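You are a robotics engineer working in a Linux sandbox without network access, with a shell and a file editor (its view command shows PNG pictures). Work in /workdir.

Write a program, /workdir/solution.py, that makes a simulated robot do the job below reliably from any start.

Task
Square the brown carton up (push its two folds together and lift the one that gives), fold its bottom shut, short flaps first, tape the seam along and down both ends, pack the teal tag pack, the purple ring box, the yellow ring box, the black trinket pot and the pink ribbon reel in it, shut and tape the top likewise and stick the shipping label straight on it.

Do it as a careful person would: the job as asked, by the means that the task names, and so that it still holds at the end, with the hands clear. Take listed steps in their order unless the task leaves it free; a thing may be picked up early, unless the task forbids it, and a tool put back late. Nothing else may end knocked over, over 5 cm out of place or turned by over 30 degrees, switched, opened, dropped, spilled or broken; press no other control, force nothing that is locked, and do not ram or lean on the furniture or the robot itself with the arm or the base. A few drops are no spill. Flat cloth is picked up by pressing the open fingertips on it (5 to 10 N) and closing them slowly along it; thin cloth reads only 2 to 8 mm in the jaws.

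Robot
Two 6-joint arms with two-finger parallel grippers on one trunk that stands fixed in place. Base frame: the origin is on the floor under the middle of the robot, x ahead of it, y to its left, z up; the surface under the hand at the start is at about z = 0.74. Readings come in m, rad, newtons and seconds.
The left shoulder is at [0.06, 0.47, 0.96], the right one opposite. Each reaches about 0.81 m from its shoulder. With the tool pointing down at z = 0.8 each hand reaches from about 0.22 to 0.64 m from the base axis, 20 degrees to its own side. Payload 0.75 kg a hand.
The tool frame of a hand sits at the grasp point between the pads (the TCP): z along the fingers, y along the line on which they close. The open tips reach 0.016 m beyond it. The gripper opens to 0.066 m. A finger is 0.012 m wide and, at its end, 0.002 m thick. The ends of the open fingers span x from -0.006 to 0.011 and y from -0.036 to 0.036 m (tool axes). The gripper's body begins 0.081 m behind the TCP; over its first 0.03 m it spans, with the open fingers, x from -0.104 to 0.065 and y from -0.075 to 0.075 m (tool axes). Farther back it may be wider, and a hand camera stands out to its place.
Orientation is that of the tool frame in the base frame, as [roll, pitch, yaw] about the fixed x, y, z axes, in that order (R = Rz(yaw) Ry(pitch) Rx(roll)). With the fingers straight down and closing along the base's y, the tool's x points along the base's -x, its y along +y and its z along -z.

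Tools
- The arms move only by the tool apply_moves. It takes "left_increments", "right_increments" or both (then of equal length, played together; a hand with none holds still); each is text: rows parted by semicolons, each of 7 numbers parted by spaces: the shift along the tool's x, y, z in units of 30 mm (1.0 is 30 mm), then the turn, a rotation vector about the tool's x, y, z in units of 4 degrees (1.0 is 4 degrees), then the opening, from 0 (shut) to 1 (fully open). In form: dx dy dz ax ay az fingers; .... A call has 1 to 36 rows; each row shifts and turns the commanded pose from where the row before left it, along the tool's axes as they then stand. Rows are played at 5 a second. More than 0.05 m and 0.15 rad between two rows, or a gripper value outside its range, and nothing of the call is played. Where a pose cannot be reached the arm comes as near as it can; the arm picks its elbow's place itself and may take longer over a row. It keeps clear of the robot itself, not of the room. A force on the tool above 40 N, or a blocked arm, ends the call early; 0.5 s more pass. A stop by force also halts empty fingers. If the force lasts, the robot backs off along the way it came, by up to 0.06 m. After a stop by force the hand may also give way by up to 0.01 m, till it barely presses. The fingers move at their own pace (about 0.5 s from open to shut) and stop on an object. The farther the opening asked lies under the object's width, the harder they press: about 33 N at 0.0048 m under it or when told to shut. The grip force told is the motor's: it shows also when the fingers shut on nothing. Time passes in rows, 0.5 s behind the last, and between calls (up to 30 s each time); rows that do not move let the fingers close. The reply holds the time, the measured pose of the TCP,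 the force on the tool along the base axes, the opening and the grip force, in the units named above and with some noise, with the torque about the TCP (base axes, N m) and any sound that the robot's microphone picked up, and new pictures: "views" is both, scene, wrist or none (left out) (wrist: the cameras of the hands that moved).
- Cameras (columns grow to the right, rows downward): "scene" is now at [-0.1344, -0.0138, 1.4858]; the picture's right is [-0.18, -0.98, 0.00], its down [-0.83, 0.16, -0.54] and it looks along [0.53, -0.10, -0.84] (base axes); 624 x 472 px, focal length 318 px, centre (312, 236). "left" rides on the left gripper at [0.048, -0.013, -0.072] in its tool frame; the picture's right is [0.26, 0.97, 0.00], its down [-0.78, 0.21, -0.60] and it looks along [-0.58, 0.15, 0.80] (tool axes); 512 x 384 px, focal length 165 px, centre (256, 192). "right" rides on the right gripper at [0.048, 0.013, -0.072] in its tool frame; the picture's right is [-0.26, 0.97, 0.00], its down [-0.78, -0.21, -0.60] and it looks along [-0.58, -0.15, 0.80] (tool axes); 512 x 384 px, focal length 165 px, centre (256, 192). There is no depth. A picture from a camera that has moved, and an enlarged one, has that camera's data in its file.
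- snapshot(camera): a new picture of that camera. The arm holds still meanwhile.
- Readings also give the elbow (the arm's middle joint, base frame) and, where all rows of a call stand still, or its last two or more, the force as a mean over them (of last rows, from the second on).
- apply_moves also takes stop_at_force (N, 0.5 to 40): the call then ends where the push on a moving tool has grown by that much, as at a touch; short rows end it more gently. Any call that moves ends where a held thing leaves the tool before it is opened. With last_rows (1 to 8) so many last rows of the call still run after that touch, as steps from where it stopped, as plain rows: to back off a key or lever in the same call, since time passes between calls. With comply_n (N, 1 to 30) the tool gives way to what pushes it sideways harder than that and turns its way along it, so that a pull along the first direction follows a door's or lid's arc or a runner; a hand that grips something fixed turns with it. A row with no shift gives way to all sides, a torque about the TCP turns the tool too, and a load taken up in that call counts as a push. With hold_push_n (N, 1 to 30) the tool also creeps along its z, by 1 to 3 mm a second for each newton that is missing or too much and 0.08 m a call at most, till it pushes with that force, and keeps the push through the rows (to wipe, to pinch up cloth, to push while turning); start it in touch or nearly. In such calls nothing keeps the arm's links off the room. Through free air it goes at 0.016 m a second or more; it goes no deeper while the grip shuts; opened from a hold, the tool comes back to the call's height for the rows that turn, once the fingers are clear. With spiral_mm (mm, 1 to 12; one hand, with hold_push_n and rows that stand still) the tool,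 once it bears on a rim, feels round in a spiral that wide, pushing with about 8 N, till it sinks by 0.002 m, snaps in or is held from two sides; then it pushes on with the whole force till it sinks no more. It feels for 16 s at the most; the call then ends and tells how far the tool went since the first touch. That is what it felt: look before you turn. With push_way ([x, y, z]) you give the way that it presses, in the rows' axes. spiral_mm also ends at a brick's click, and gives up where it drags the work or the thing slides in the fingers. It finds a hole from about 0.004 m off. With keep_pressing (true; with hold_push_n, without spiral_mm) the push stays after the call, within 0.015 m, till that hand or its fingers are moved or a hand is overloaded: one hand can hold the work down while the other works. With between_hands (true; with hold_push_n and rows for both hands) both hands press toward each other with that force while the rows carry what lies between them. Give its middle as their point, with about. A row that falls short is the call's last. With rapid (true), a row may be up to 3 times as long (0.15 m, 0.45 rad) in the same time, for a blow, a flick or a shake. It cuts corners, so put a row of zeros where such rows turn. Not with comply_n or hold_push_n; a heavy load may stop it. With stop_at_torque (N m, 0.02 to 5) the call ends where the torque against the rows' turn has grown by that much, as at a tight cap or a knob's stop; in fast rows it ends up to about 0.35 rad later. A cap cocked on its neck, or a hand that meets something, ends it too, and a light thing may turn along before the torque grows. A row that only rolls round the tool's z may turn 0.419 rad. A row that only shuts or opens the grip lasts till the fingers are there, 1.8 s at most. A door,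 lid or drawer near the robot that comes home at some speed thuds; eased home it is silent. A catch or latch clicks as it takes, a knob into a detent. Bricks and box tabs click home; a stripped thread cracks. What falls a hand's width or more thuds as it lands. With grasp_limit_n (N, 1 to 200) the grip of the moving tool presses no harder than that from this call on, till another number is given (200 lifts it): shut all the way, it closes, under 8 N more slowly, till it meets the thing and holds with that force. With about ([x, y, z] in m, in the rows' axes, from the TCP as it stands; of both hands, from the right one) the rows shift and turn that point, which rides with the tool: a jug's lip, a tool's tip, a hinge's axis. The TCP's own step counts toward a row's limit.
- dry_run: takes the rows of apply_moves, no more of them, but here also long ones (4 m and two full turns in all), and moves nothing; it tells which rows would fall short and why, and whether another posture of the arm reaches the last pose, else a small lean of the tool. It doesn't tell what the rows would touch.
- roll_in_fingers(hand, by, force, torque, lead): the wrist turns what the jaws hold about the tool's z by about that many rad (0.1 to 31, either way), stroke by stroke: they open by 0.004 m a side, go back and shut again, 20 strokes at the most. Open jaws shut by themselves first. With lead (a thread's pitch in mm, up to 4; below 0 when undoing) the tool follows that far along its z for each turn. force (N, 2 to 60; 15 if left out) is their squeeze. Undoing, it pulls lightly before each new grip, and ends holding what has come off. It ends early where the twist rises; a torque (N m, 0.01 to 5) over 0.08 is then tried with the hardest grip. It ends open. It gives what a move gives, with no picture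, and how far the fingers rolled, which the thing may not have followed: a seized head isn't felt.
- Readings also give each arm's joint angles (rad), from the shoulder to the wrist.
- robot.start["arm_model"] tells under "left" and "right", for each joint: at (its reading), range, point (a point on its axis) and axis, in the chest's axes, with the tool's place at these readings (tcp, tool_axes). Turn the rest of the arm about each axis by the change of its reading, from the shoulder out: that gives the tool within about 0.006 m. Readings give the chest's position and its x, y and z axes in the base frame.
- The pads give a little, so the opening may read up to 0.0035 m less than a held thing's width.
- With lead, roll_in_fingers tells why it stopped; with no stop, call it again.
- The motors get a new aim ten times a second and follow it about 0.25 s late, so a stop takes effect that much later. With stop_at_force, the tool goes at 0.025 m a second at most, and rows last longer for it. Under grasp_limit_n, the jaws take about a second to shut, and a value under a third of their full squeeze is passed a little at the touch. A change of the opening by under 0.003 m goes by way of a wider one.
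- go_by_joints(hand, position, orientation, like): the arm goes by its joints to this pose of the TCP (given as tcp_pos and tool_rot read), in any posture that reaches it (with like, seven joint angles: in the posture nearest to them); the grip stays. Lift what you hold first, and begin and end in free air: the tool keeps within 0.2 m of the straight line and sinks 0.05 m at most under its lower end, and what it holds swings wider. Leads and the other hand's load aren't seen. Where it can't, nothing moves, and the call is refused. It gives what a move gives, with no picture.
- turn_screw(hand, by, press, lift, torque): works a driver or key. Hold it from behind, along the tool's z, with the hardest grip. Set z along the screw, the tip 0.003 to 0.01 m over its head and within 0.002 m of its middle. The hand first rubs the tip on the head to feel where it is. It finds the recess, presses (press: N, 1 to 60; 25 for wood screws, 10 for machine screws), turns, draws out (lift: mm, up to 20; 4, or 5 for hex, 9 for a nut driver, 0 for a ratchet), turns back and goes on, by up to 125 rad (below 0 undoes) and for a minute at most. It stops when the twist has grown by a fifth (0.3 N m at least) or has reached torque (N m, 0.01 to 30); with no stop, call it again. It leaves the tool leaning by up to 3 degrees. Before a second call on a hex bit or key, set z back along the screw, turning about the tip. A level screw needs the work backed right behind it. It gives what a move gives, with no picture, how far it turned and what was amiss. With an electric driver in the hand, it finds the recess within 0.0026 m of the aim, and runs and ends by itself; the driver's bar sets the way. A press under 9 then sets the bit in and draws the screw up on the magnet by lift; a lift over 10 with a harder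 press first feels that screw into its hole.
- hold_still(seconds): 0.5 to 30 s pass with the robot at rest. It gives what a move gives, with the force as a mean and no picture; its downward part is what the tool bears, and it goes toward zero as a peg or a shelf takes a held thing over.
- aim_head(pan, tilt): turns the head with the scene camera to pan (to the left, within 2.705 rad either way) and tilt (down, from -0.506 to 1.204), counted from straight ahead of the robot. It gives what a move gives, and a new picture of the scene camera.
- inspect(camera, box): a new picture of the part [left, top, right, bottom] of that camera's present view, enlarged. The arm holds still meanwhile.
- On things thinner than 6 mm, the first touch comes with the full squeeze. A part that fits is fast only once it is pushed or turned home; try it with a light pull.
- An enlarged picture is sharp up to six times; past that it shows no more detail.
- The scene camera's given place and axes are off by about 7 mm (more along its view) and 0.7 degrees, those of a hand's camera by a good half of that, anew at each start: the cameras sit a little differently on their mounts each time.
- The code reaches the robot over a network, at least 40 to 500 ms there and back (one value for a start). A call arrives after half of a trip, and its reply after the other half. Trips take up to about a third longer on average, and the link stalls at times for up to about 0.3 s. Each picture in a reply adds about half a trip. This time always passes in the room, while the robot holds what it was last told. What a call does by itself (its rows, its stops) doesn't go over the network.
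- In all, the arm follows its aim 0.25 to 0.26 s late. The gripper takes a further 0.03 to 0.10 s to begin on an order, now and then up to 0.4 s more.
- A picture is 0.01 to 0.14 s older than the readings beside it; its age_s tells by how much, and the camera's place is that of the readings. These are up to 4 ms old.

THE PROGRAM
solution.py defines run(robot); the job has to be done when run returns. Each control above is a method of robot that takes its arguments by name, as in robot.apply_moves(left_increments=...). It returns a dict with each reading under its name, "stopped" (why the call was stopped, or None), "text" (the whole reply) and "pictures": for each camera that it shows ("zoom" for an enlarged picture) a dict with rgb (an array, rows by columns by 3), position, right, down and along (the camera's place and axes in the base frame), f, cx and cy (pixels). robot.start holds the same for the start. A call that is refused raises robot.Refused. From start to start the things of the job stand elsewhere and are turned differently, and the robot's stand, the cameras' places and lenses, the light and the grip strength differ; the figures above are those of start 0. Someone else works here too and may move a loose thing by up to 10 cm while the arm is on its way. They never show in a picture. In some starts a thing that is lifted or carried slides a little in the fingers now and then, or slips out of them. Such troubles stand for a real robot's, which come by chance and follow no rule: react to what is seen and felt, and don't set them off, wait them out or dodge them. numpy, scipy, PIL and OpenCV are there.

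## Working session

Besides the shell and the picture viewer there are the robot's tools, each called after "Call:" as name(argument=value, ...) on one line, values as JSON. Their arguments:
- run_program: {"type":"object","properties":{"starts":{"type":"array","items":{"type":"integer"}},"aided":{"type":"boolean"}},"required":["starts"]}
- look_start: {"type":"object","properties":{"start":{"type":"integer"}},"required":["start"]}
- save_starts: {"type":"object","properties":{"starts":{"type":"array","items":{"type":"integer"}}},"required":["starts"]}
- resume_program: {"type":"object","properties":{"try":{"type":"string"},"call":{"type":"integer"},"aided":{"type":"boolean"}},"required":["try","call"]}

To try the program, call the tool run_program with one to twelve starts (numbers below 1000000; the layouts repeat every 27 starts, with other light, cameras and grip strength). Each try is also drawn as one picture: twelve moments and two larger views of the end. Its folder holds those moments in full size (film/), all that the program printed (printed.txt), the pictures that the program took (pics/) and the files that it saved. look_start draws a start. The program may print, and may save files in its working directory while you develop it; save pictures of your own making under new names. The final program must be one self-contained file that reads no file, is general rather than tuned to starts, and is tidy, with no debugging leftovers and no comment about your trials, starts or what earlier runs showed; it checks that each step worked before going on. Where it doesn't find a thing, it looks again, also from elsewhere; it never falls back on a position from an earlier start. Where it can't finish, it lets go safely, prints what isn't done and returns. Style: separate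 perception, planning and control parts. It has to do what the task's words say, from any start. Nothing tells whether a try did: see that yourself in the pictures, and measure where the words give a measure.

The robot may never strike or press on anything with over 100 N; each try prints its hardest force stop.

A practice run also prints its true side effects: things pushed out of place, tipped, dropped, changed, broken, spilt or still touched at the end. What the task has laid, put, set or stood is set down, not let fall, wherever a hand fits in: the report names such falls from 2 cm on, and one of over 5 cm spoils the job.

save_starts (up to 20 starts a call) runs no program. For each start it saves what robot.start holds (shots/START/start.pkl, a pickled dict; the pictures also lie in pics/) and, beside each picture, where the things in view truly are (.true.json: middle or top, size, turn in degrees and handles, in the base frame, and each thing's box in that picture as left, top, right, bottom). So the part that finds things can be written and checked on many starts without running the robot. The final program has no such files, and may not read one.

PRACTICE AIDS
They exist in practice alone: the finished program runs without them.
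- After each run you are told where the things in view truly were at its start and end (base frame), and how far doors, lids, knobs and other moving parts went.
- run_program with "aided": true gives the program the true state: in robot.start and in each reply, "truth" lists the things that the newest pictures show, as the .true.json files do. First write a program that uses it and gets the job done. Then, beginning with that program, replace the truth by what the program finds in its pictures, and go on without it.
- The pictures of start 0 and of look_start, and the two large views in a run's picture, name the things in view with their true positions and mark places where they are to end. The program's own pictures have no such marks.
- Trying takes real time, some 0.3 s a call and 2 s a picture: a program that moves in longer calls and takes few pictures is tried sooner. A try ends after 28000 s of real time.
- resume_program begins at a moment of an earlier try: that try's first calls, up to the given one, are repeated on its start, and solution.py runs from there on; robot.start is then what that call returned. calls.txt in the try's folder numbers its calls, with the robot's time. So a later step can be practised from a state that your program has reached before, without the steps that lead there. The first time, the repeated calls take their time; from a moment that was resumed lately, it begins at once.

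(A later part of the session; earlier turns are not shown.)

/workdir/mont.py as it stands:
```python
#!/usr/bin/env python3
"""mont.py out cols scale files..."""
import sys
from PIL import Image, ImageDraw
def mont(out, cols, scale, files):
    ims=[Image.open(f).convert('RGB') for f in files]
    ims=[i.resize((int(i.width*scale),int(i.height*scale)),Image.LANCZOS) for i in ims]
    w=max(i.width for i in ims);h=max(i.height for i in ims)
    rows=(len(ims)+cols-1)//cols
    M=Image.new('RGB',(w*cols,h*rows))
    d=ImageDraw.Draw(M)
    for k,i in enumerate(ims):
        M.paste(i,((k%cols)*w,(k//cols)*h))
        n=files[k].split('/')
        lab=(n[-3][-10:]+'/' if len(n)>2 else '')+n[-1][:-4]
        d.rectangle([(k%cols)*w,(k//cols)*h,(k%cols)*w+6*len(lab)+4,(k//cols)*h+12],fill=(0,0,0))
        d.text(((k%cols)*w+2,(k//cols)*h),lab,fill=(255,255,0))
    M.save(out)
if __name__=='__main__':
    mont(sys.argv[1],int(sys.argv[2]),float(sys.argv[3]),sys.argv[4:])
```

Call:
run_program(starts=[101,118,121,122,123,124,125,126,127,128,129,130])

```text
start 101: the program ran to its end; ended at 1436 s after 613 calls; force stops 0; side effects: none; picture: runs/112_start101/film.png
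truly, at the start (base frame, m): teal tag pack middle [0.357, 0.171, 0.76], turned 0.0 degrees; brown carton inside top [0.386, -0.208, 0.818], turned -84.0 degrees; purple ring box middle [0.308, 0.0, 0.768], turned 0.0 degrees; yellow ring box middle [0.408, 0.0, 0.768], turned 0.0 degrees; black trinket pot middle [0.308, 0.087, 0.771], turned 0.0 degrees; pink ribbon reel middle [0.408, 0.087, 0.761], turned 0.0 degrees; shipping label middle [0.589, 0.022, 0.815], turned -64.0 degrees; brown carton back bottom flap middle [0.358, -0.362, 0.751], turned to 0.0 degrees (shut 90.0, open 0.0); brown carton back wall middle [0.441, -0.353, 0.751], turned to 178.0 degrees (shut 90.0, open 0.0); black work board middle [0.358, 0.085, 0.744], turned 0.0 degrees; brown carton back top flap middle [0.525, -0.344, 0.751], turned to 0.0 degrees (shut 90.0, open 0.0); brown carton front bottom flap middle [0.342, -0.212, 0.742], turned to 0.0 degrees (shut 90.0, open 0.0); brown carton left bottom flap middle [0.343, -0.177, 0.748], turned to 0.0 degrees (shut 90.0, open 0.0); brown carton left wall middle [0.422, -0.169, 0.748], turned to 2.0 degrees (shut 90.0, open 0.0); brown carton front top flap middle [0.509, -0.195, 0.742], turned to 0.0 degrees (shut 90.0, open 0.0); brown carton left top flap middle [0.502, -0.16, 0.748], turned to 0.0 degrees (shut 90.0, open 0.0)
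truly, at the end (base frame, m): brown carton middle [0.388, -0.068, 0.787], turned -1.0 degrees; brown carton inside top [0.386, -0.145, 0.748], turned -1.0 degrees; pink ribbon reel middle [0.437, -0.184, 0.76], turned -1.0 degrees; shipping label middle [0.39, -0.117, 0.835], turned -91.0 degrees; red tape gun middle [0.471, -0.582, 0.769], turned 6.0 degrees; brown carton back wall middle [0.391, -0.222, 0.787], turned to 92.6 degrees (shut 90.0, open 0.0); brown carton back top flap middle [0.392, -0.184, 0.833], turned to 89.8 degrees (shut 90.0, open 0.0); brown carton left top flap middle [0.316, -0.142, 0.829], turned to 89.9 degrees (shut 90.0, open 0.0); brown carton left wall middle [0.278, -0.142, 0.787], turned to 87.4 degrees (shut 90.0, open 0.0)
truly, parts that move: brown carton back bottom flap turns from 90 (shut) to 0 (open) degrees: 0 at the start, -97.6 to 90.4 on the way, 90 at the end; brown carton back wall turns from 90 (shut) to 0 (open) degrees: 178 at the start, 45 to 178 on the way, 92.6 at the end; brown carton back top flap turns from 90 (shut) to 0 (open) degrees: 0 at the start, -99.1 to 90.3 on the way, 89.8 at the end; brown carton front bottom flap turns from 90 (shut) to 0 (open) degrees: 0 at the start, -67.6 to 90.5 on the way, 90 at the end; brown carton left bottom flap turns from 90 (shut) to 0 (open) degrees: 0 at the start, -46.8 to 117.1 on the way, 89.7 at the end; brown carton left wall turns from 90 (shut) to 0 (open) degrees: 2 at the start, 2 to 135 on the way, 87.4 at the end; brown carton front top flap turns from 90 (shut) to 0 (open) degrees: 0 at the start, -103.3 to 90.4 on the way, 90.2 at the end; brown carton left top flap turns from 90 (shut) to 0 (open) degrees: 0 at the start, -56.5 to 118.5 on the way,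 89.9 at the end
The label lies 0 degrees askew, 1 mm from its spot.
The carton is packed, taped and labelled.

start 118: the program ran to its end; ended at 1287 s after 650 calls; force stops 0; side effects: none; picture: runs/112_start118/film.png
truly, at the start (base frame, m): brown carton middle [0.37, -0.15, 0.742], turned -64.0 degrees; teal tag pack middle [0.326, 0.082, 0.76], turned 176.0 degrees; brown carton inside top [0.334, -0.168, 0.818], turned -64.0 degrees; purple ring box middle [0.388, 0.249, 0.768], turned 176.0 degrees; yellow ring box middle [0.288, 0.256, 0.768], turned 176.0 degrees; black trinket pot middle [0.381, 0.162, 0.771], turned 176.0 degrees; pink ribbon reel middle [0.282, 0.169, 0.761], turned 176.0 degrees; shipping label middle [0.57, 0.075, 0.815], turned -117.0 degrees; black work board middle [0.332, 0.168, 0.744], turned 176.0 degrees; brown carton left bottom flap middle [0.282, -0.154, 0.748], turned to 0.0 degrees (shut 90.0, open 0.0); brown carton left wall middle [0.354, -0.119, 0.748], turned to 2.0 degrees (shut 90.0, open 0.0); brown carton front bottom flap middle [0.294, -0.187, 0.742], turned to 0.0 degrees (shut 90.0, open 0.0); yellow t-shirt middle [0.536, 0.249, 0.773]; brown carton left top flap middle [0.426, -0.084, 0.748], turned to 0.0 degrees (shut 90.0, open 0.0); brown carton front top flap middle [0.445, -0.113, 0.742], turned to 0.0 degrees (shut 90.0, open 0.0); brown carton back bottom flap middle [0.36, -0.322, 0.751], turned to 0.0 degrees (shut 90.0, open 0.0)
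truly, at the end (base frame, m): brown carton middle [0.381, -0.023, 0.787], turned -1.0 degrees; brown carton inside top [0.38, -0.099, 0.748], turned -1.0 degrees; pink ribbon reel middle [0.428, -0.139, 0.76], turned 172.0 degrees; shipping label middle [0.382, -0.071, 0.835], turned -90.0 degrees; red tape gun middle [0.425, -0.599, 0.769], turned -2.0 degrees; brown carton back wall middle [0.385, -0.176, 0.787], turned to 92.6 degrees (shut 90.0, open 0.0)
truly, parts that move: brown carton left bottom flap turns from 90 (shut) to 0 (open) degrees: 0 at the start, -46.3 to 119.5 on the way, 89.7 at the end; brown carton left wall turns from 90 (shut) to 0 (open) degrees: 2 at the start, 2 to 135 on the way, 87.4 at the end; brown carton front bottom flap turns from 90 (shut) to 0 (open) degrees: 0 at the start, -71.1 to 90.6 on the way, 90 at the end; brown carton left top flap turns from 90 (shut) to 0 (open) degrees: 0 at the start, -54.9 to 118.8 on the way, 90 at the end; brown carton front top flap turns from 90 (shut) to 0 (open) degrees: 0 at the start, -103.7 to 90.7 on the way, 90.3 at the end; brown carton back bottom flap turns from 90 (shut) to 0 (open) degrees: 0 at the start, -96.6 to 90.3 on the way, 90 at the end; brown carton back top flap turns from 90 (shut) to 0 (open) degrees: 0 at the start, -96.9 to 90.3 on the way, 90 at the end; brown carton back wall turns from 90 (shut) to 0 (open) degrees: 178 at the start, 45 to 178 on the way, 92.6 at the end
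Trying again, as a move ended early: stopped in row 27 (right hand): the held thing left the tool; the commanded pose is now the measured one.
The label lies 1 degrees askew, 0 mm from its spot.
The carton is packed, taped and labelled.

start 121: the program ran to its end; ended at 1449 s after 662 calls; force stops 0; side effects: none; picture: runs/112_start121/film.png
truly, at the start (base frame, m): brown carton middle [0.471, -0.209, 0.742], turned -88.0 degrees; teal tag pack middle [0.49, 0.112, 0.76], turned -90.0 degrees; brown carton inside top [0.432, -0.21, 0.818], turned -88.0 degrees; purple ring box middle [0.319, 0.162, 0.768], turned -90.0 degrees; yellow ring box middle [0.319, 0.062, 0.768], turned -90.0 degrees; black trinket pot middle [0.406, 0.162, 0.771], turned -90.0 degrees; pink ribbon reel middle [0.406, 0.062, 0.761], turned -90.0 degrees; shipping label middle [0.618, 0.087, 0.815], turned -90.0 degrees; brown carton left bottom flap middle [0.39, -0.176, 0.748], turned to 0.0 degrees (shut 90.0, open 0.0); brown carton front bottom flap middle [0.388, -0.211, 0.742], turned to 0.0 degrees (shut 90.0, open 0.0); brown carton left wall middle [0.47, -0.173, 0.748], turned to 2.0 degrees (shut 90.0, open 0.0); brown carton left top flap middle [0.55, -0.171, 0.748], turned to 0.0 degrees (shut 90.0, open 0.0); brown carton back bottom flap middle [0.392, -0.361, 0.751], turned to 0.0 degrees (shut 90.0, open 0.0); brown carton front top flap middle [0.555, -0.206, 0.742], turned to 0.0 degrees (shut 90.0, open 0.0); black work board middle [0.404, 0.112, 0.744], turned -90.0 degrees; brown carton back wall middle [0.476, -0.358, 0.751], turned to 178.0 degrees (shut 90.0, open 0.0)
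truly, at the end (base frame, m): brown carton middle [0.39, -0.024, 0.787], turned -4.0 degrees; brown carton inside top [0.386, -0.1, 0.748], turned -4.0 degrees; black trinket pot middle [0.45, -0.06, 0.77], turned -2.0 degrees; pink ribbon reel middle [0.43, -0.148, 0.76], turned 116.0 degrees; shipping label middle [0.393, -0.068, 0.835], turned -93.0 degrees; red tape gun middle [0.476, -0.545, 0.769], turned -2.0 degrees; brown carton back wall middle [0.387, -0.177, 0.787], turned to 92.5 degrees (shut 90.0, open 0.0)
truly, parts that move: brown carton left bottom flap turns from 90 (shut) to 0 (open) degrees: 0 at the start, -44.8 to 119 on the way, 89.7 at the end; brown carton front bottom flap turns from 90 (shut) to 0 (open) degrees: 0 at the start, -68.6 to 90.6 on the way, 90 at the end; brown carton left wall turns from 90 (shut) to 0 (open) degrees: 2 at the start, 2 to 135 on the way, 87.5 at the end; brown carton left top flap turns from 90 (shut) to 0 (open) degrees: 0 at the start, -58 to 119.8 on the way, 89.9 at the end; brown carton back bottom flap turns from 90 (shut) to 0 (open) degrees: 0 at the start, -96.9 to 90.4 on the way, 90 at the end; brown carton front top flap turns from 90 (shut) to 0 (open) degrees: 0 at the start, -97.7 to 90.3 on the way, 90.3 at the end; brown carton back wall turns from 90 (shut) to 0 (open) degrees: 178 at the start, 45 to 178 on the way, 92.5 at the end; brown carton back top flap turns from 90 (shut) to 0 (open) degrees: 0 at the start, -99.2 to 90.3 on the way, 90 at the end
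Trying again, as the yellow ring box is no longer where it was seen.
The label lies 0 degrees askew, 5 mm from its spot.
The carton is packed, taped and labelled.

start 122: the program ran to its end; ended at 1310 s after 646 calls; force stops 0; side effects: none; picture: runs/112_start122/film.png
truly, at the start (base frame, m): brown carton middle [0.387, -0.185, 0.742], turned -93.0 degrees; teal tag pack middle [0.354, 0.259, 0.76], turned 0.0 degrees; brown carton inside top [0.347, -0.183, 0.818], turned -93.0 degrees; purple ring box middle [0.304, 0.088, 0.768], turned 0.0 degrees; yellow ring box middle [0.404, 0.088, 0.768], turned 0.0 degrees; black trinket pot middle [0.304, 0.175, 0.771], turned 0.0 degrees; pink ribbon reel middle [0.404, 0.175, 0.761], turned 0.0 degrees; shipping label middle [0.618, 0.087, 0.815], turned -90.0 degrees; black work board middle [0.354, 0.173, 0.744], turned 0.0 degrees; brown carton left wall middle [0.389, -0.15, 0.748], turned to 2.0 degrees (shut 90.0, open 0.0); brown carton left bottom flap middle [0.309, -0.145, 0.748], turned to 0.0 degrees (shut 90.0, open 0.0); brown carton front bottom flap middle [0.303, -0.18, 0.742], turned to 0.0 degrees (shut 90.0, open 0.0); brown carton left top flap middle [0.469, -0.154, 0.748], turned to 0.0 degrees (shut 90.0, open 0.0); brown carton front top flap middle [0.471, -0.19, 0.742], turned to 0.0 degrees (shut 90.0, open 0.0); brown carton back wall middle [0.379, -0.335, 0.751], turned to 178.0 degrees (shut 90.0, open 0.0); brown carton back bottom flap middle [0.295, -0.33, 0.751], turned to 0.0 degrees (shut 90.0, open 0.0)
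truly, at the end (base frame, m): brown carton middle [0.378, -0.023, 0.787], turned 0.0 degrees; brown carton inside top [0.377, -0.1, 0.748], turned 0.0 degrees; pink ribbon reel middle [0.424, -0.141, 0.76], turned 0.0 degrees; shipping label middle [0.377, -0.074, 0.835], turned -90.0 degrees; red tape gun middle [0.476, -0.538, 0.769], turned -1.0 degrees; brown carton back wall middle [0.383, -0.177, 0.787], turned to 92.5 degrees (shut 90.0, open 0.0)
truly, parts that move: brown carton left wall turns from 90 (shut) to 0 (open) degrees: 2 at the start, 2 to 135 on the way, 87.5 at the end; brown carton left bottom flap turns from 90 (shut) to 0 (open) degrees: 0 at the start, -44.9 to 119.7 on the way, 89.7 at the end; brown carton front bottom flap turns from 90 (shut) to 0 (open) degrees: 0 at the start, -71.8 to 90.4 on the way, 90 at the end; brown carton left top flap turns from 90 (shut) to 0 (open) degrees: 0 at the start, -56.7 to 117.2 on the way, 89.9 at the end; brown carton front top flap turns from 90 (shut) to 0 (open) degrees: 0 at the start, -99.3 to 90.6 on the way, 90.2 at the end; brown carton back wall turns from 90 (shut) to 0 (open) degrees: 178 at the start, 45 to 178 on the way, 92.5 at the end; brown carton back bottom flap turns from 90 (shut) to 0 (open) degrees: 0 at the start, -93.1 to 90.4 on the way, 90 at the end; brown carton back top flap turns from 90 (shut) to 0 (open) degrees: 0 at the start, -97.1 to 90.3 on the way, 89.9 at the end
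The label lies 0 degrees askew, 4 mm from its spot.
The carton is packed, taped and labelled.

start 123: the program ran to its end; ended at 1376 s after 692 calls; force stops 0; side effects: none; picture: runs/112_start123/film.png
truly, at the start (base frame, m): brown carton middle [0.431, -0.104, 0.742], turned -87.0 degrees; teal tag pack middle [0.35, 0.246, 0.76], turned 8.0 degrees; brown carton inside top [0.391, -0.106, 0.818], turned -87.0 degrees; purple ring box middle [0.325, 0.07, 0.768], turned 8.0 degrees; yellow ring box middle [0.424, 0.084, 0.768], turned 8.0 degrees; black trinket pot middle [0.312, 0.156, 0.771], turned 8.0 degrees; pink ribbon reel middle [0.411, 0.17, 0.761], turned 8.0 degrees; shipping label middle [0.643, 0.087, 0.815], turned -90.0 degrees; brown carton front bottom flap middle [0.347, -0.108, 0.742], turned to 0.0 degrees (shut 90.0, open 0.0); brown carton left bottom flap middle [0.35, -0.073, 0.748], turned to 0.0 degrees (shut 90.0, open 0.0); brown carton back bottom flap middle [0.354, -0.258, 0.751], turned to 0.0 degrees (shut 90.0, open 0.0); black work board middle [0.362, 0.161, 0.744], turned 8.0 degrees; brown carton left wall middle [0.429, -0.069, 0.748], turned to 2.0 degrees (shut 90.0, open 0.0); brown carton back wall middle [0.438, -0.254, 0.751], turned to 178.0 degrees (shut 90.0, open 0.0); brown carton left top flap middle [0.509, -0.066, 0.748], turned to 0.0 degrees (shut 90.0, open 0.0); brown carton front top flap middle [0.515, -0.101, 0.742], turned to 0.0 degrees (shut 90.0, open 0.0)
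truly, at the end (base frame, m): brown carton middle [0.382, -0.023, 0.787], turned -2.0 degrees; brown carton inside top [0.379, -0.099, 0.748], turned -2.0 degrees; pink ribbon reel middle [0.425, -0.139, 0.76], turned 7.0 degrees; shipping label middle [0.38, -0.073, 0.835], turned -91.0 degrees; red tape gun middle [0.487, -0.519, 0.769], turned 4.0 degrees; brown carton back wall middle [0.381, -0.176, 0.787], turned to 91.9 degrees (shut 90.0, open 0.0)
truly, parts that move: brown carton front bottom flap turns from 90 (shut) to 0 (open) degrees: 0 at the start, -68 to 90.7 on the way, 90 at the end; brown carton left bottom flap turns from 90 (shut) to 0 (open) degrees: 0 at the start, -47.5 to 123.2 on the way, 89.7 at the end; brown carton back bottom flap turns from 90 (shut) to 0 (open) degrees: 0 at the start, -98.6 to 90.3 on the way, 90 at the end; brown carton left wall turns from 90 (shut) to 0 (open) degrees: 2 at the start, 2 to 135 on the way, 88.1 at the end; brown carton back wall turns from 90 (shut) to 0 (open) degrees: 178 at the start, 45 to 178 on the way, 91.9 at the end; brown carton left top flap turns from 90 (shut) to 0 (open) degrees: 0 at the start, -60.3 to 119.1 on the way, 90 at the end; brown carton front top flap turns from 90 (shut) to 0 (open) degrees: 0 at the start, -99.3 to 90.3 on the way, 90.3 at the end; brown carton back top flap turns from 90 (shut) to 0 (open) degrees: 0 at the start, -96.7 to 90.3 on the way, 89.8 at the end
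Trying again, as the left flap does not go down.
The label lies 1 degrees askew, 3 mm from its spot.
The carton is packed, taped and labelled.

start 124: the program ran to its end; ended at 1502 s after 663 calls; force stops 0; side effects: none; picture: runs/112_start124/film.png
truly, at the start (base frame, m): brown carton middle [0.454, -0.202, 0.742], turned -97.0 degrees; teal tag pack middle [0.49, 0.112, 0.76], turned -90.0 degrees; brown carton inside top [0.415, -0.197, 0.818], turned -97.0 degrees; purple ring box middle [0.319, 0.162, 0.768], turned -90.0 degrees; yellow ring box middle [0.319, 0.062, 0.768], turned -90.0 degrees; black trinket pot middle [0.406, 0.162, 0.771], turned -90.0 degrees; pink ribbon reel middle [0.406, 0.062, 0.761], turned -90.0 degrees; shipping label middle [0.64, 0.119, 0.815], turned -99.0 degrees; black work board middle [0.404, 0.112, 0.744], turned -90.0 degrees; brown carton left bottom flap middle [0.379, -0.157, 0.748], turned to 0.0 degrees (shut 90.0, open 0.0); brown carton front bottom flap middle [0.371, -0.192, 0.742], turned to 0.0 degrees (shut 90.0, open 0.0); brown carton left wall middle [0.458, -0.167, 0.748], turned to 2.0 degrees (shut 90.0, open 0.0); brown carton back bottom flap middle [0.353, -0.34, 0.751], turned to 0.0 degrees (shut 90.0, open 0.0); brown carton left top flap middle [0.538, -0.177, 0.748], turned to 0.0 degrees (shut 90.0, open 0.0); brown carton back wall middle [0.436, -0.351, 0.751], turned to 178.0 degrees (shut 90.0, open 0.0); brown carton front top flap middle [0.537, -0.212, 0.742], turned to 0.0 degrees (shut 90.0, open 0.0)
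truly, at the end (base frame, m): brown carton middle [0.386, -0.025, 0.787], turned -1.0 degrees; brown carton inside top [0.385, -0.102, 0.748], turned -1.0 degrees; pink ribbon reel middle [0.431, -0.141, 0.76], turned -91.0 degrees; shipping label middle [0.388, -0.073, 0.835], turned -90.0 degrees; red tape gun middle [0.485, -0.54, 0.769], turned -7.0 degrees; brown carton back wall middle [0.391, -0.178, 0.787], turned to 92.6 degrees (shut 90.0, open 0.0); brown carton back top flap middle [0.391, -0.14, 0.833], turned to 89.7 degrees (shut 90.0, open 0.0)
truly, parts that move: brown carton left bottom flap turns from 90 (shut) to 0 (open) degrees: 0 at the start, -45.4 to 122.1 on the way, 89.7 at the end; brown carton front bottom flap turns from 90 (shut) to 0 (open) degrees: 0 at the start, -66.5 to 90.6 on the way, 90 at the end; brown carton left wall turns from 90 (shut) to 0 (open) degrees: 2 at the start, 2 to 135 on the way, 87.4 at the end; brown carton back bottom flap turns from 90 (shut) to 0 (open) degrees: 0 at the start, -98.3 to 90.3 on the way, 90 at the end; brown carton left top flap turns from 90 (shut) to 0 (open) degrees: 0 at the start, -56.9 to 118.8 on the way, 90 at the end; brown carton back wall turns from 90 (shut) to 0 (open) degrees: 178 at the start, 45 to 178 on the way, 92.6 at the end; brown carton front top flap turns from 90 (shut) to 0 (open) degrees: 0 at the start, -102.3 to 90.7 on the way, 90.3 at the end; brown carton back top flap turns from 90 (shut) to 0 (open) degrees: 0 at the start, -96.1 to 90.3 on the way, 89.7 at the end
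Trying again, as the teal tag pack is no longer where it was seen.
The label lies 0 degrees askew, 1 mm from its spot.
The carton is packed, taped and labelled.

start 125: the program ran to its end; ended at 1355 s after 644 calls; force stops 0; side effects: none; picture: runs/112_start125/film.png
truly, at the start (base frame, m): brown carton middle [0.442, -0.242, 0.742], turned -87.0 degrees; teal tag pack middle [0.49, 0.062, 0.76], turned -90.0 degrees; brown carton inside top [0.402, -0.243, 0.818], turned -87.0 degrees; purple ring box middle [0.319, 0.112, 0.768], turned -90.0 degrees; yellow ring box middle [0.319, 0.012, 0.768], turned -90.0 degrees; black trinket pot middle [0.406, 0.112, 0.771], turned -90.0 degrees; pink ribbon reel middle [0.406, 0.012, 0.761], turned -90.0 degrees; shipping label middle [0.609, 0.048, 0.815], turned -71.0 degrees; brown carton left wall middle [0.44, -0.207, 0.748], turned to 2.0 degrees (shut 90.0, open 0.0); black work board middle [0.404, 0.062, 0.744], turned -90.0 degrees; brown carton left bottom flap middle [0.36, -0.21, 0.748], turned to 0.0 degrees (shut 90.0, open 0.0); brown carton front bottom flap middle [0.358, -0.246, 0.742], turned to 0.0 degrees (shut 90.0, open 0.0); brown carton back wall middle [0.449, -0.391, 0.751], turned to 178.0 degrees (shut 90.0, open 0.0); brown carton left top flap middle [0.52, -0.203, 0.748], turned to 0.0 degrees (shut 90.0, open 0.0); brown carton front top flap middle [0.526, -0.238, 0.742], turned to 0.0 degrees (shut 90.0, open 0.0); brown carton back bottom flap middle [0.365, -0.395, 0.751], turned to 0.0 degrees (shut 90.0, open 0.0)
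truly, at the end (base frame, m): brown carton middle [0.381, -0.061, 0.787], turned -2.0 degrees; brown carton inside top [0.377, -0.138, 0.748], turned -2.0 degrees; black trinket pot middle [0.439, -0.099, 0.77], turned -89.0 degrees; pink ribbon reel middle [0.422, -0.179, 0.76], turned -170.0 degrees; shipping label middle [0.383, -0.108, 0.835], turned -92.0 degrees; red tape gun middle [0.492, -0.593, 0.769], turned -1.0 degrees; brown carton back wall middle [0.38, -0.215, 0.787], turned to 92.6 degrees (shut 90.0, open 0.0); brown carton back top flap middle [0.382, -0.177, 0.833], turned to 90.0 degrees (shut 90.0, open 0.0); brown carton left top flap middle [0.307, -0.134, 0.829], turned to 90.0 degrees (shut 90.0, open 0.0)
truly, parts that move: brown carton left wall turns from 90 (shut) to 0 (open) degrees: 2 at the start, 2 to 135 on the way, 87.4 at the end; brown carton left bottom flap turns from 90 (shut) to 0 (open) degrees: 0 at the start, -46.8 to 119.5 on the way, 89.7 at the end; brown carton front bottom flap turns from 90 (shut) to 0 (open) degrees: 0 at the start, -67.3 to 90.5 on the way, 90 at the end; brown carton back wall turns from 90 (shut) to 0 (open) degrees: 178 at the start, 45 to 178 on the way, 92.6 at the end; brown carton left top flap turns from 90 (shut) to 0 (open) degrees: 0 at the start, -50.2 to 117.2 on the way, 90 at the end; brown carton front top flap turns from 90 (shut) to 0 (open) degrees: 0 at the start, -101.1 to 90.4 on the way, 90.3 at the end; brown carton back bottom flap turns from 90 (shut) to 0 (open) degrees: 0 at the start, -95.9 to 90.4 on the way, 90 at the end; brown carton back top flap turns from 90 (shut) to 0 (open) degrees: 0 at the start, -96.3 to 90.3 on the way, 90 at the end
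The label lies 1 degrees askew, 2 mm from its spot.
The carton is packed, taped and labelled.

start 126: the program ran to its end; ended at 1346 s after 663 calls; force stops 0; side effects: none; picture: runs/112_start126/film.png
truly, at the start (base frame, m): brown carton middle [0.427, -0.148, 0.742], turned -92.0 degrees; teal tag pack middle [0.484, 0.114, 0.76], turned -89.0 degrees; brown carton inside top [0.388, -0.147, 0.818], turned -92.0 degrees; purple ring box middle [0.312, 0.161, 0.768], turned -89.0 degrees; yellow ring box middle [0.314, 0.061, 0.768], turned -89.0 degrees; black trinket pot middle [0.399, 0.162, 0.771], turned -89.0 degrees; pink ribbon reel middle [0.401, 0.062, 0.761], turned -89.0 degrees; shipping label middle [0.649, 0.077, 0.815], turned -84.0 degrees; black work board middle [0.398, 0.112, 0.744], turned -89.0 degrees; brown carton left bottom flap middle [0.349, -0.11, 0.748], turned to 0.0 degrees (shut 90.0, open 0.0); brown carton back bottom flap middle [0.337, -0.295, 0.751], turned to 0.0 degrees (shut 90.0, open 0.0); brown carton back wall middle [0.421, -0.298, 0.751], turned to 178.0 degrees (shut 90.0, open 0.0); brown carton left wall middle [0.429, -0.113, 0.748], turned to 2.0 degrees (shut 90.0, open 0.0); brown carton front bottom flap middle [0.344, -0.145, 0.742], turned to 0.0 degrees (shut 90.0, open 0.0); brown carton back top flap middle [0.505, -0.302, 0.751], turned to 0.0 degrees (shut 90.0, open 0.0); brown carton front top flap middle [0.511, -0.152, 0.742], turned to 0.0 degrees (shut 90.0, open 0.0)
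truly, at the end (base frame, m): brown carton middle [0.393, -0.033, 0.787], turned -1.0 degrees; brown carton inside top [0.392, -0.11, 0.748], turned -1.0 degrees; black trinket pot middle [0.454, -0.067, 0.77], turned -91.0 degrees; pink ribbon reel middle [0.437, -0.158, 0.76], turned 135.0 degrees; shipping label middle [0.397, -0.084, 0.835], turned -90.0 degrees; red tape gun middle [0.481, -0.534, 0.769], turned -1.0 degrees; brown carton back wall middle [0.397, -0.187, 0.787], turned to 92.6 degrees (shut 90.0, open 0.0); brown carton back top flap middle [0.398, -0.149, 0.833], turned to 89.8 degrees (shut 90.0, open 0.0)
truly, parts that move: brown carton left bottom flap turns from 90 (shut) to 0 (open) degrees: 0 at the start, -46.7 to 117 on the way, 89.7 at the end; brown carton back bottom flap turns from 90 (shut) to 0 (open) degrees: 0 at the start, -98.5 to 90.4 on the way, 90 at the end; brown carton back wall turns from 90 (shut) to 0 (open) degrees: 178 at the start, 45 to 178 on the way, 92.6 at the end; brown carton left wall turns from 90 (shut) to 0 (open) degrees: 2 at the start, 2 to 135 on the way, 87.4 at the end; brown carton front bottom flap turns from 90 (shut) to 0 (open) degrees: 0 at the start, -67.2 to 90.5 on the way, 90 at the end; brown carton back top flap turns from 90 (shut) to 0 (open) degrees: 0 at the start, -102.4 to 90.3 on the way, 89.8 at the end; brown carton front top flap turns from 90 (shut) to 0 (open) degrees: 0 at the start, -99.9 to 90.3 on the way, 90.2 at the end; brown carton left top flap turns from 90 (shut) to 0 (open) degrees: 0 at the start, -54.8 to 118.1 on the way, 89.9 at the end
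Trying again, as a move ended early: stopped in row 8 (right hand): the held thing left the tool; the commanded pose is now the measured one.
The label lies 0 degrees askew, 3 mm from its spot.
The carton is packed, taped and labelled.

start 127: the program ran to its end; ended at 1253 s after 661 calls; force stops 0; side effects: none; picture: runs/112_start127/film.png
truly, at the start (base frame, m): brown carton middle [0.442, -0.047, 0.742], turned -119.0 degrees; teal tag pack middle [0.498, 0.207, 0.76], turned -91.0 degrees; brown carton inside top [0.407, -0.028, 0.818], turned -119.0 degrees; purple ring box middle [0.328, 0.261, 0.768], turned -91.0 degrees; yellow ring box middle [0.326, 0.161, 0.768], turned -91.0 degrees; black trinket pot middle [0.415, 0.259, 0.771], turned -91.0 degrees; pink ribbon reel middle [0.413, 0.159, 0.761], turned -91.0 degrees; shipping label middle [0.616, 0.187, 0.815], turned -70.0 degrees; black work board middle [0.412, 0.209, 0.744], turned -91.0 degrees; brown carton front bottom flap middle [0.368, -0.007, 0.742], turned to 0.0 degrees (shut 90.0, open 0.0); brown carton left bottom flap middle [0.389, 0.022, 0.748], turned to 0.0 degrees (shut 90.0, open 0.0); brown carton back bottom flap middle [0.297, -0.138, 0.751], turned to 0.0 degrees (shut 90.0, open 0.0); brown carton left wall middle [0.459, -0.016, 0.748], turned to 2.0 degrees (shut 90.0, open 0.0); brown carton back wall middle [0.37, -0.179, 0.751], turned to 178.0 degrees (shut 90.0, open 0.0); brown carton left top flap middle [0.529, -0.055, 0.748], turned to 0.0 degrees (shut 90.0, open 0.0); brown carton front top flap middle [0.516, -0.087, 0.742], turned to 0.0 degrees (shut 90.0, open 0.0)
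truly, at the end (base frame, m): brown carton middle [0.379, -0.032, 0.787], turned -3.0 degrees; brown carton inside top [0.375, -0.109, 0.748], turned -3.0 degrees; pink ribbon reel middle [0.42, -0.149, 0.76], turned -94.0 degrees; shipping label middle [0.378, -0.079, 0.835], turned -92.0 degrees; red tape gun middle [0.477, -0.431, 0.769], turned -1.0 degrees; brown carton back wall middle [0.377, -0.186, 0.787], turned to 92.5 degrees (shut 90.0, open 0.0); brown carton back top flap middle [0.379, -0.147, 0.833], turned to 90.1 degrees (shut 90.0, open 0.0)
truly, parts that move: brown carton front bottom flap turns from 90 (shut) to 0 (open) degrees: 0 at the start, -70.4 to 90.6 on the way, 90 at the end; brown carton left bottom flap turns from 90 (shut) to 0 (open) degrees: 0 at the start, -45.3 to 120.9 on the way, 89.7 at the end; brown carton back bottom flap turns from 90 (shut) to 0 (open) degrees: 0 at the start, -98.2 to 90.3 on the way, 90 at the end; brown carton left wall turns from 90 (shut) to 0 (open) degrees: 2 at the start, 2 to 135 on the way, 87.4 at the end; brown carton back wall turns from 90 (shut) to 0 (open) degrees: 178 at the start, 45 to 178 on the way, 92.5 at the end; brown carton left top flap turns from 90 (shut) to 0 (open) degrees: 0 at the start, -62.3 to 118.3 on the way, 90 at the end; brown carton front top flap turns from 90 (shut) to 0 (open) degrees: 0 at the start, -101 to 90.7 on the way, 90.3 at the end; brown carton back top flap turns from 90 (shut) to 0 (open) degrees: 0 at the start, -100.6 to 90.3 on the way, 90.1 at the end
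Trying again, as the teal tag pack is no longer where it was seen.
The label lies 1 degrees askew, 1 mm from its spot.
The carton is packed, taped and labelled.

start 128: the program ran to its end; ended at 1204 s after 619 calls; force stops 0; side effects: none; picture: runs/112_start128/film.png
truly, at the start (base frame, m): brown carton middle [0.426, -0.204, 0.742], turned -84.0 degrees; teal tag pack middle [0.357, 0.171, 0.76], turned 0.0 degrees; brown carton inside top [0.387, -0.208, 0.818], turned -84.0 degrees; purple ring box middle [0.308, 0.0, 0.768], turned 0.0 degrees; yellow ring box middle [0.408, 0.001, 0.768], turned 0.0 degrees; black trinket pot middle [0.308, 0.087, 0.771], turned 0.0 degrees; pink ribbon reel middle [0.408, 0.088, 0.761], turned 0.0 degrees; shipping label middle [0.589, 0.022, 0.815], turned -64.0 degrees; black work board middle [0.358, 0.085, 0.744], turned 0.0 degrees; brown carton left bottom flap middle [0.343, -0.177, 0.748], turned to 0.0 degrees (shut 90.0, open 0.0); brown carton front bottom flap middle [0.343, -0.212, 0.742], turned to 0.0 degrees (shut 90.0, open 0.0); brown carton left wall middle [0.422, -0.169, 0.748], turned to 2.0 degrees (shut 90.0, open 0.0); label feeder middle [0.612, 0.034, 0.777], turned -64.0 degrees; brown carton left top flap middle [0.502, -0.16, 0.748], turned to 0.0 degrees (shut 90.0, open 0.0); brown carton back bottom flap middle [0.358, -0.361, 0.751], turned to 0.0 degrees (shut 90.0, open 0.0); brown carton front top flap middle [0.509, -0.195, 0.742], turned to 0.0 degrees (shut 90.0, open 0.0)
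truly, at the end (base frame, m): brown carton middle [0.383, -0.061, 0.787], turned -2.0 degrees; brown carton inside top [0.38, -0.138, 0.748], turned -2.0 degrees; pink ribbon reel middle [0.428, -0.178, 0.76], turned -2.0 degrees; shipping label middle [0.382, -0.109, 0.835], turned -91.0 degrees; red tape gun middle [0.475, -0.577, 0.769], turned 7.0 degrees; brown carton back wall middle [0.384, -0.215, 0.787], turned to 92.6 degrees (shut 90.0, open 0.0); brown carton back top flap middle [0.385, -0.177, 0.833], turned to 89.9 degrees (shut 90.0, open 0.0); brown carton left top flap middle [0.31, -0.134, 0.829], turned to 90.0 degrees (shut 90.0, open 0.0)
truly, parts that move: brown carton left bottom flap turns from 90 (shut) to 0 (open) degrees: 0 at the start, -46.2 to 120.7 on the way, 89.7 at the end; brown carton front bottom flap turns from 90 (shut) to 0 (open) degrees: 0 at the start, -69 to 90.5 on the way, 90 at the end; brown carton left wall turns from 90 (shut) to 0 (open) degrees: 2 at the start, 2 to 135 on the way, 87.4 at the end; brown carton left top flap turns from 90 (shut) to 0 (open) degrees: 0 at the start, -53.7 to 120.1 on the way, 90 at the end; brown carton back bottom flap turns from 90 (shut) to 0 (open) degrees: 0 at the start, -96.5 to 90.4 on the way, 90 at the end; brown carton front top flap turns from 90 (shut) to 0 (open) degrees: 0 at the start, -99.4 to 90.6 on the way, 90.3 at the end; brown carton back wall turns from 90 (shut) to 0 (open) degrees: 178 at the start, 45 to 178 on the way, 92.6 at the end; brown carton back top flap turns from 90 (shut) to 0 (open) degrees: 0 at the start, -96.9 to 90.3 on the way, 89.9 at the end
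The label lies 0 degrees askew, 2 mm from its spot.
The carton is packed, taped and labelled.

start 129: the program ran to its end; ended at 1259 s after 669 calls; force stops 0; side effects: none; picture: runs/112_start129/film.png
truly, at the start (base frame, m): brown carton middle [0.405, -0.078, 0.742], turned -82.0 degrees; teal tag pack middle [0.54, 0.162, 0.76], turned -90.0 degrees; brown carton inside top [0.365, -0.083, 0.818], turned -82.0 degrees; purple ring box middle [0.369, 0.212, 0.768], turned -90.0 degrees; yellow ring box middle [0.369, 0.112, 0.768], turned -90.0 degrees; black trinket pot middle [0.456, 0.212, 0.771], turned -90.0 degrees; pink ribbon reel middle [0.456, 0.112, 0.761], turned -90.0 degrees; shipping label middle [0.638, 0.165, 0.815], turned -86.0 degrees; brown carton left bottom flap middle [0.321, -0.054, 0.748], turned to 0.0 degrees (shut 90.0, open 0.0); black work board middle [0.454, 0.162, 0.744], turned -90.0 degrees; brown carton left wall middle [0.4, -0.043, 0.748], turned to 2.0 degrees (shut 90.0, open 0.0); brown carton front bottom flap middle [0.321, -0.089, 0.742], turned to 0.0 degrees (shut 90.0, open 0.0); brown carton left top flap middle [0.479, -0.032, 0.748], turned to 0.0 degrees (shut 90.0, open 0.0); brown carton front top flap middle [0.488, -0.067, 0.742], turned to 0.0 degrees (shut 90.0, open 0.0); brown carton back bottom flap middle [0.342, -0.238, 0.751], turned to 0.0 degrees (shut 90.0, open 0.0); brown carton back wall middle [0.425, -0.226, 0.751], turned to 178.0 degrees (shut 90.0, open 0.0)
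truly, at the end (base frame, m): brown carton middle [0.376, -0.022, 0.787], turned -4.0 degrees; brown carton inside top [0.371, -0.099, 0.748], turned -4.0 degrees; pink ribbon reel middle [0.415, -0.142, 0.76], turned -95.0 degrees; shipping label middle [0.373, -0.073, 0.835], turned -94.0 degrees; red tape gun middle [0.534, -0.467, 0.769], turned -4.0 degrees; brown carton back wall middle [0.372, -0.176, 0.787], turned to 92.6 degrees (shut 90.0, open 0.0); brown carton back top flap middle [0.375, -0.138, 0.833], turned to 90.1 degrees (shut 90.0, open 0.0)
truly, parts that move: brown carton left bottom flap turns from 90 (shut) to 0 (open) degrees: 0 at the start, -46.2 to 118 on the way, 89.7 at the end; brown carton left wall turns from 90 (shut) to 0 (open) degrees: 2 at the start, 2 to 135 on the way, 87.4 at the end; brown carton front bottom flap turns from 90 (shut) to 0 (open) degrees: 0 at the start, -68.1 to 90.6 on the way, 90 at the end; brown carton left top flap turns from 90 (shut) to 0 (open) degrees: 0 at the start, -58.1 to 119.5 on the way, 90 at the end; brown carton front top flap turns from 90 (shut) to 0 (open) degrees: 0 at the start, -101.8 to 90.6 on the way, 90.3 at the end; brown carton back bottom flap turns from 90 (shut) to 0 (open) degrees: 0 at the start, -97.2 to 90.3 on the way, 90 at the end; brown carton back wall turns from 90 (shut) to 0 (open) degrees: 178 at the start, 45 to 178 on the way, 92.6 at the end; brown carton back top flap turns from 90 (shut) to 0 (open) degrees: 0 at the start, -100.9 to 90.3 on the way, 90.1 at the end
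The label lies 0 degrees askew, 3 mm from its spot.
The carton is packed, taped and labelled.

start 130: the program ran to its end; ended at 1300 s after 664 calls; force stops 0; side effects: none; picture: runs/112_start130/film.png
truly, at the start (base frame, m): brown carton middle [0.484, -0.179, 0.742], turned -81.0 degrees; teal tag pack middle [0.54, 0.112, 0.76], turned -90.0 degrees; brown carton inside top [0.445, -0.185, 0.818], turned -81.0 degrees; purple ring box middle [0.369, 0.162, 0.768], turned -90.0 degrees; yellow ring box middle [0.369, 0.062, 0.768], turned -90.0 degrees; black trinket pot middle [0.456, 0.162, 0.771], turned -90.0 degrees; pink ribbon reel middle [0.456, 0.062, 0.761], turned -90.0 degrees; shipping label middle [0.636, 0.115, 0.815], turned -95.0 degrees; brown carton left bottom flap middle [0.4, -0.157, 0.748], turned to 0.0 degrees (shut 90.0, open 0.0); brown carton front bottom flap middle [0.401, -0.192, 0.742], turned to 0.0 degrees (shut 90.0, open 0.0); brown carton left wall middle [0.478, -0.144, 0.748], turned to 2.0 degrees (shut 90.0, open 0.0); black work board middle [0.454, 0.112, 0.744], turned -90.0 degrees; brown carton back bottom flap middle [0.426, -0.34, 0.751], turned to 0.0 degrees (shut 90.0, open 0.0); brown carton left top flap middle [0.557, -0.131, 0.748], turned to 0.0 degrees (shut 90.0, open 0.0); brown carton front top flap middle [0.567, -0.165, 0.742], turned to 0.0 degrees (shut 90.0, open 0.0); brown carton back wall middle [0.508, -0.327, 0.751], turned to 178.0 degrees (shut 90.0, open 0.0)
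truly, at the end (base frame, m): brown carton middle [0.377, -0.031, 0.787], turned -2.0 degrees; brown carton inside top [0.375, -0.107, 0.748], turned -2.0 degrees; pink ribbon reel middle [0.419, -0.147, 0.76], turned -92.0 degrees; shipping label middle [0.377, -0.08, 0.835], turned -91.0 degrees; red tape gun middle [0.532, -0.503, 0.769], turned 0.0 degrees; brown carton back wall middle [0.379, -0.184, 0.787], turned to 92.6 degrees (shut 90.0, open 0.0); brown carton back top flap middle [0.38, -0.146, 0.833], turned to 89.8 degrees (shut 90.0, open 0.0)
truly, parts that move: brown carton left bottom flap turns from 90 (shut) to 0 (open) degrees: 0 at the start, -46 to 118.6 on the way, 89.7 at the end; brown carton front bottom flap turns from 90 (shut) to 0 (open) degrees: 0 at the start, -67.8 to 90.5 on the way, 90 at the end; brown carton left wall turns from 90 (shut) to 0 (open) degrees: 2 at the start, 2 to 135 on the way, 87.4 at the end; brown carton back bottom flap turns from 90 (shut) to 0 (open) degrees: 0 at the start, -97.7 to 90.3 on the way, 90 at the end; brown carton left top flap turns from 90 (shut) to 0 (open) degrees: 0 at the start, -56.3 to 118.5 on the way, 89.9 at the end; brown carton front top flap turns from 90 (shut) to 0 (open) degrees: 0 at the start, -101 to 90.3 on the way, 90.3 at the end; brown carton back wall turns from 90 (shut) to 0 (open) degrees: 178 at the start, 45 to 178 on the way, 92.6 at the end; brown carton back top flap turns from 90 (shut) to 0 (open) degrees: 0 at the start, -100.2 to 90.3 on the way, 89.8 at the end
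The label lies 0 degrees askew, 1 mm from its spot.
The carton is packed, taped and labelled.
```

```bash
cd /workdir && cmp solution.py tmp/final_112.py && echo same && wc -l solution.py && ls -d runs/112_start* && ./mont.py tmp/end.png 4 0.75 $(for d in runs/112_start*; do ls $d/pics/*.png | tail -1; done); ls runs/112_start*121*
```

```text
same
2708 solution.py
runs/112_start101
runs/112_start118
runs/112_start121
runs/112_start122
runs/112_start123
runs/112_start124
runs/112_start125
runs/112_start126
runs/112_start127
runs/112_start128
runs/112_start129
runs/112_start130
calls.txt
film
film.png
pics
printed.txt
solution.py
```

View /workdir/tmp/end.png

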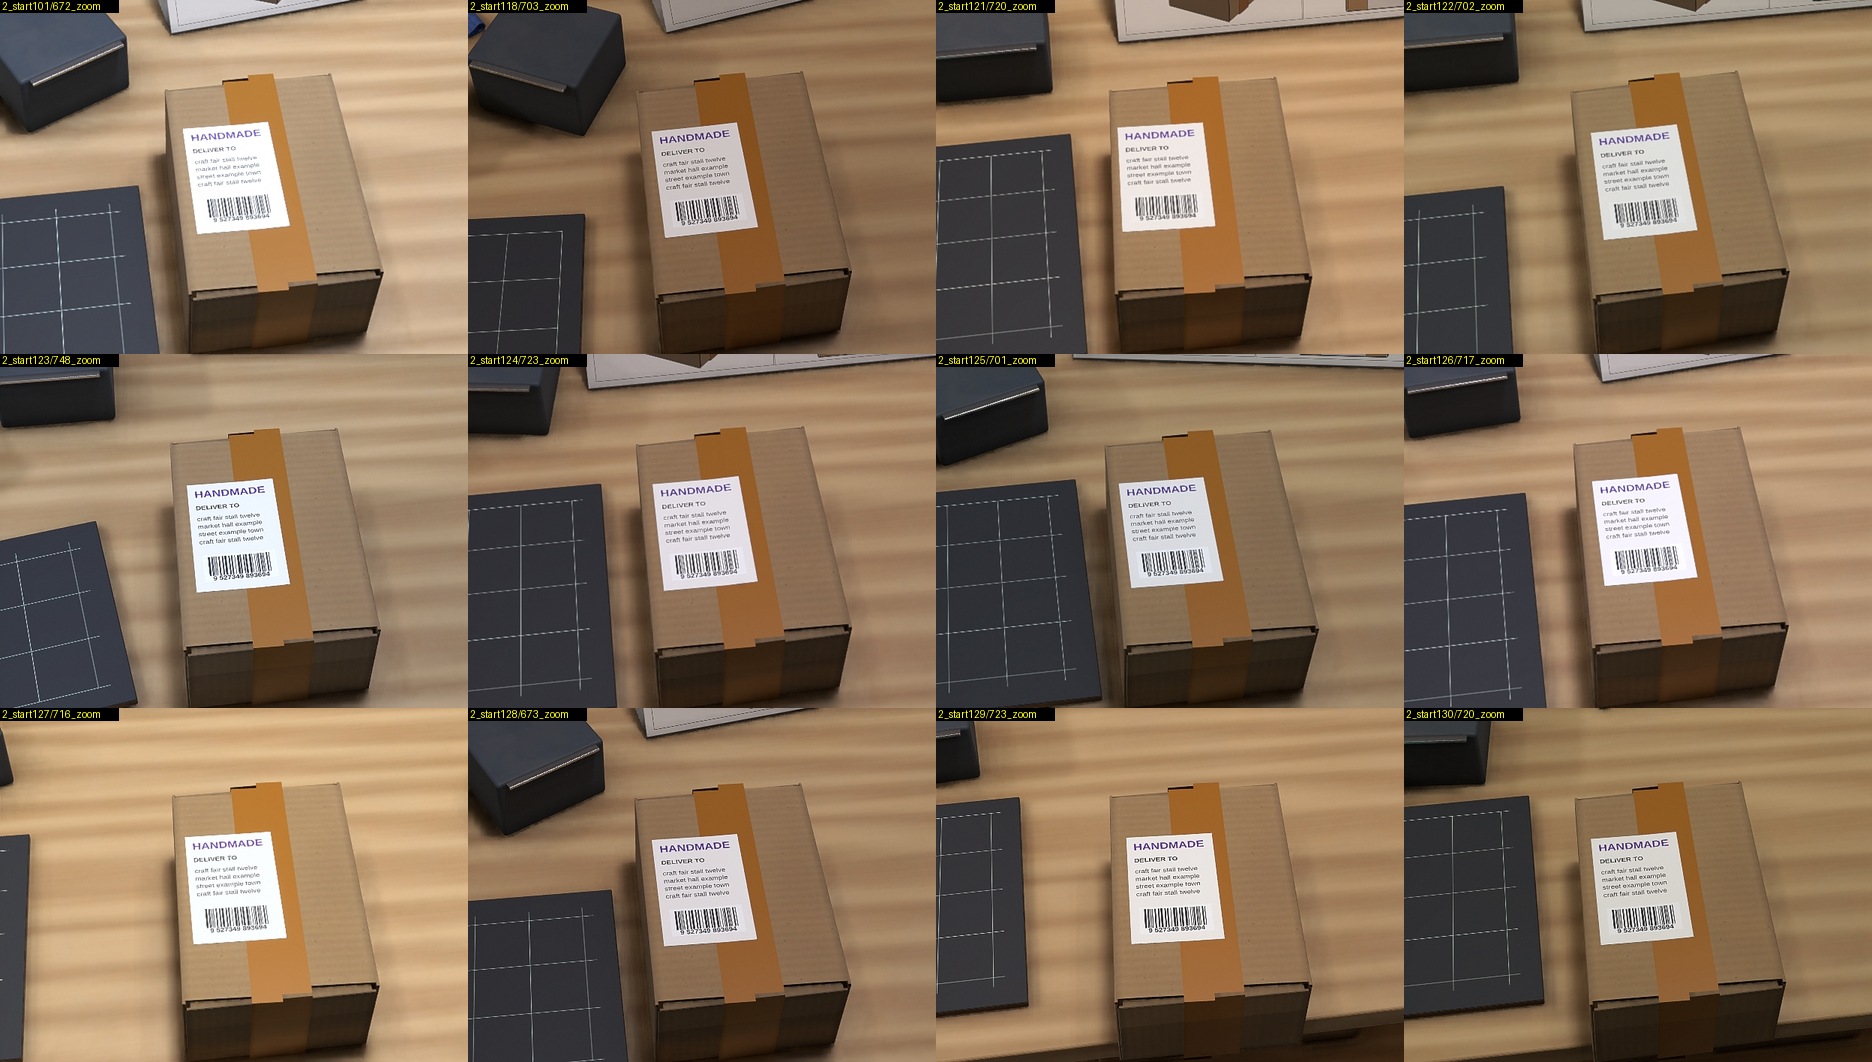

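```bash
cd /workdir && for d in runs/112_start*; do echo "== $d"; cmp $d/solution.py solution.py; cat $d/printed.txt | cut -c1-200 | tail -12; done; grep -nE "open\(|pickle|imwrite|\.save\(|truth|np\.load" solution.py | head; ls runs/112_start129/film
```

```text
== runs/112_start101
The label lies 0 degrees askew, 1 mm from its spot.
The carton is packed, taped and labelled.
== runs/112_start118
Trying again, as a move ended early: stopped in row 27 (right hand): the held thing left the tool; the commanded pose is now the measured one.
The label lies 1 degrees askew, 0 mm from its spot.
The carton is packed, taped and labelled.
== runs/112_start121
Trying again, as the yellow ring box is no longer where it was seen.
The label lies 0 degrees askew, 5 mm from its spot.
The carton is packed, taped and labelled.
== runs/112_start122
The label lies 0 degrees askew, 4 mm from its spot.
The carton is packed, taped and labelled.
== runs/112_start123
Trying again, as the left flap does not go down.
The label lies 1 degrees askew, 3 mm from its spot.
The carton is packed, taped and labelled.
== runs/112_start124
Trying again, as the teal tag pack is no longer where it was seen.
The label lies 0 degrees askew, 1 mm from its spot.
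The carton is packed, taped and labelled.
== runs/112_start125
The label lies 1 degrees askew, 2 mm from its spot.
The carton is packed, taped and labelled.
== runs/112_start126
Trying again, as a move ended early: stopped in row 8 (right hand): the held thing left the tool; the commanded pose is now the measured one.
The label lies 0 degrees askew, 3 mm from its spot.
The carton is packed, taped and labelled.
== runs/112_start127
Trying again, as the teal tag pack is no longer where it was seen.
The label lies 1 degrees askew, 1 mm from its spot.
The carton is packed, taped and labelled.
== runs/112_start128
The label lies 0 degrees askew, 2 mm from its spot.
The carton is packed, taped and labelled.
== runs/112_start129
The label lies 0 degrees askew, 3 mm from its spot.
The carton is packed, taped and labelled.
== runs/112_start130
The label lies 0 degrees askew, 1 mm from its spot.
The carton is packed, taped and labelled.
00_0s.png
01_42s.png
02_79s.png
03_122s.png
04_193s.png
05_279s.png
06_443s.png
07_610s.png
08_799s.png
09_939s.png
10_1105s.png
11_1259s.png
```

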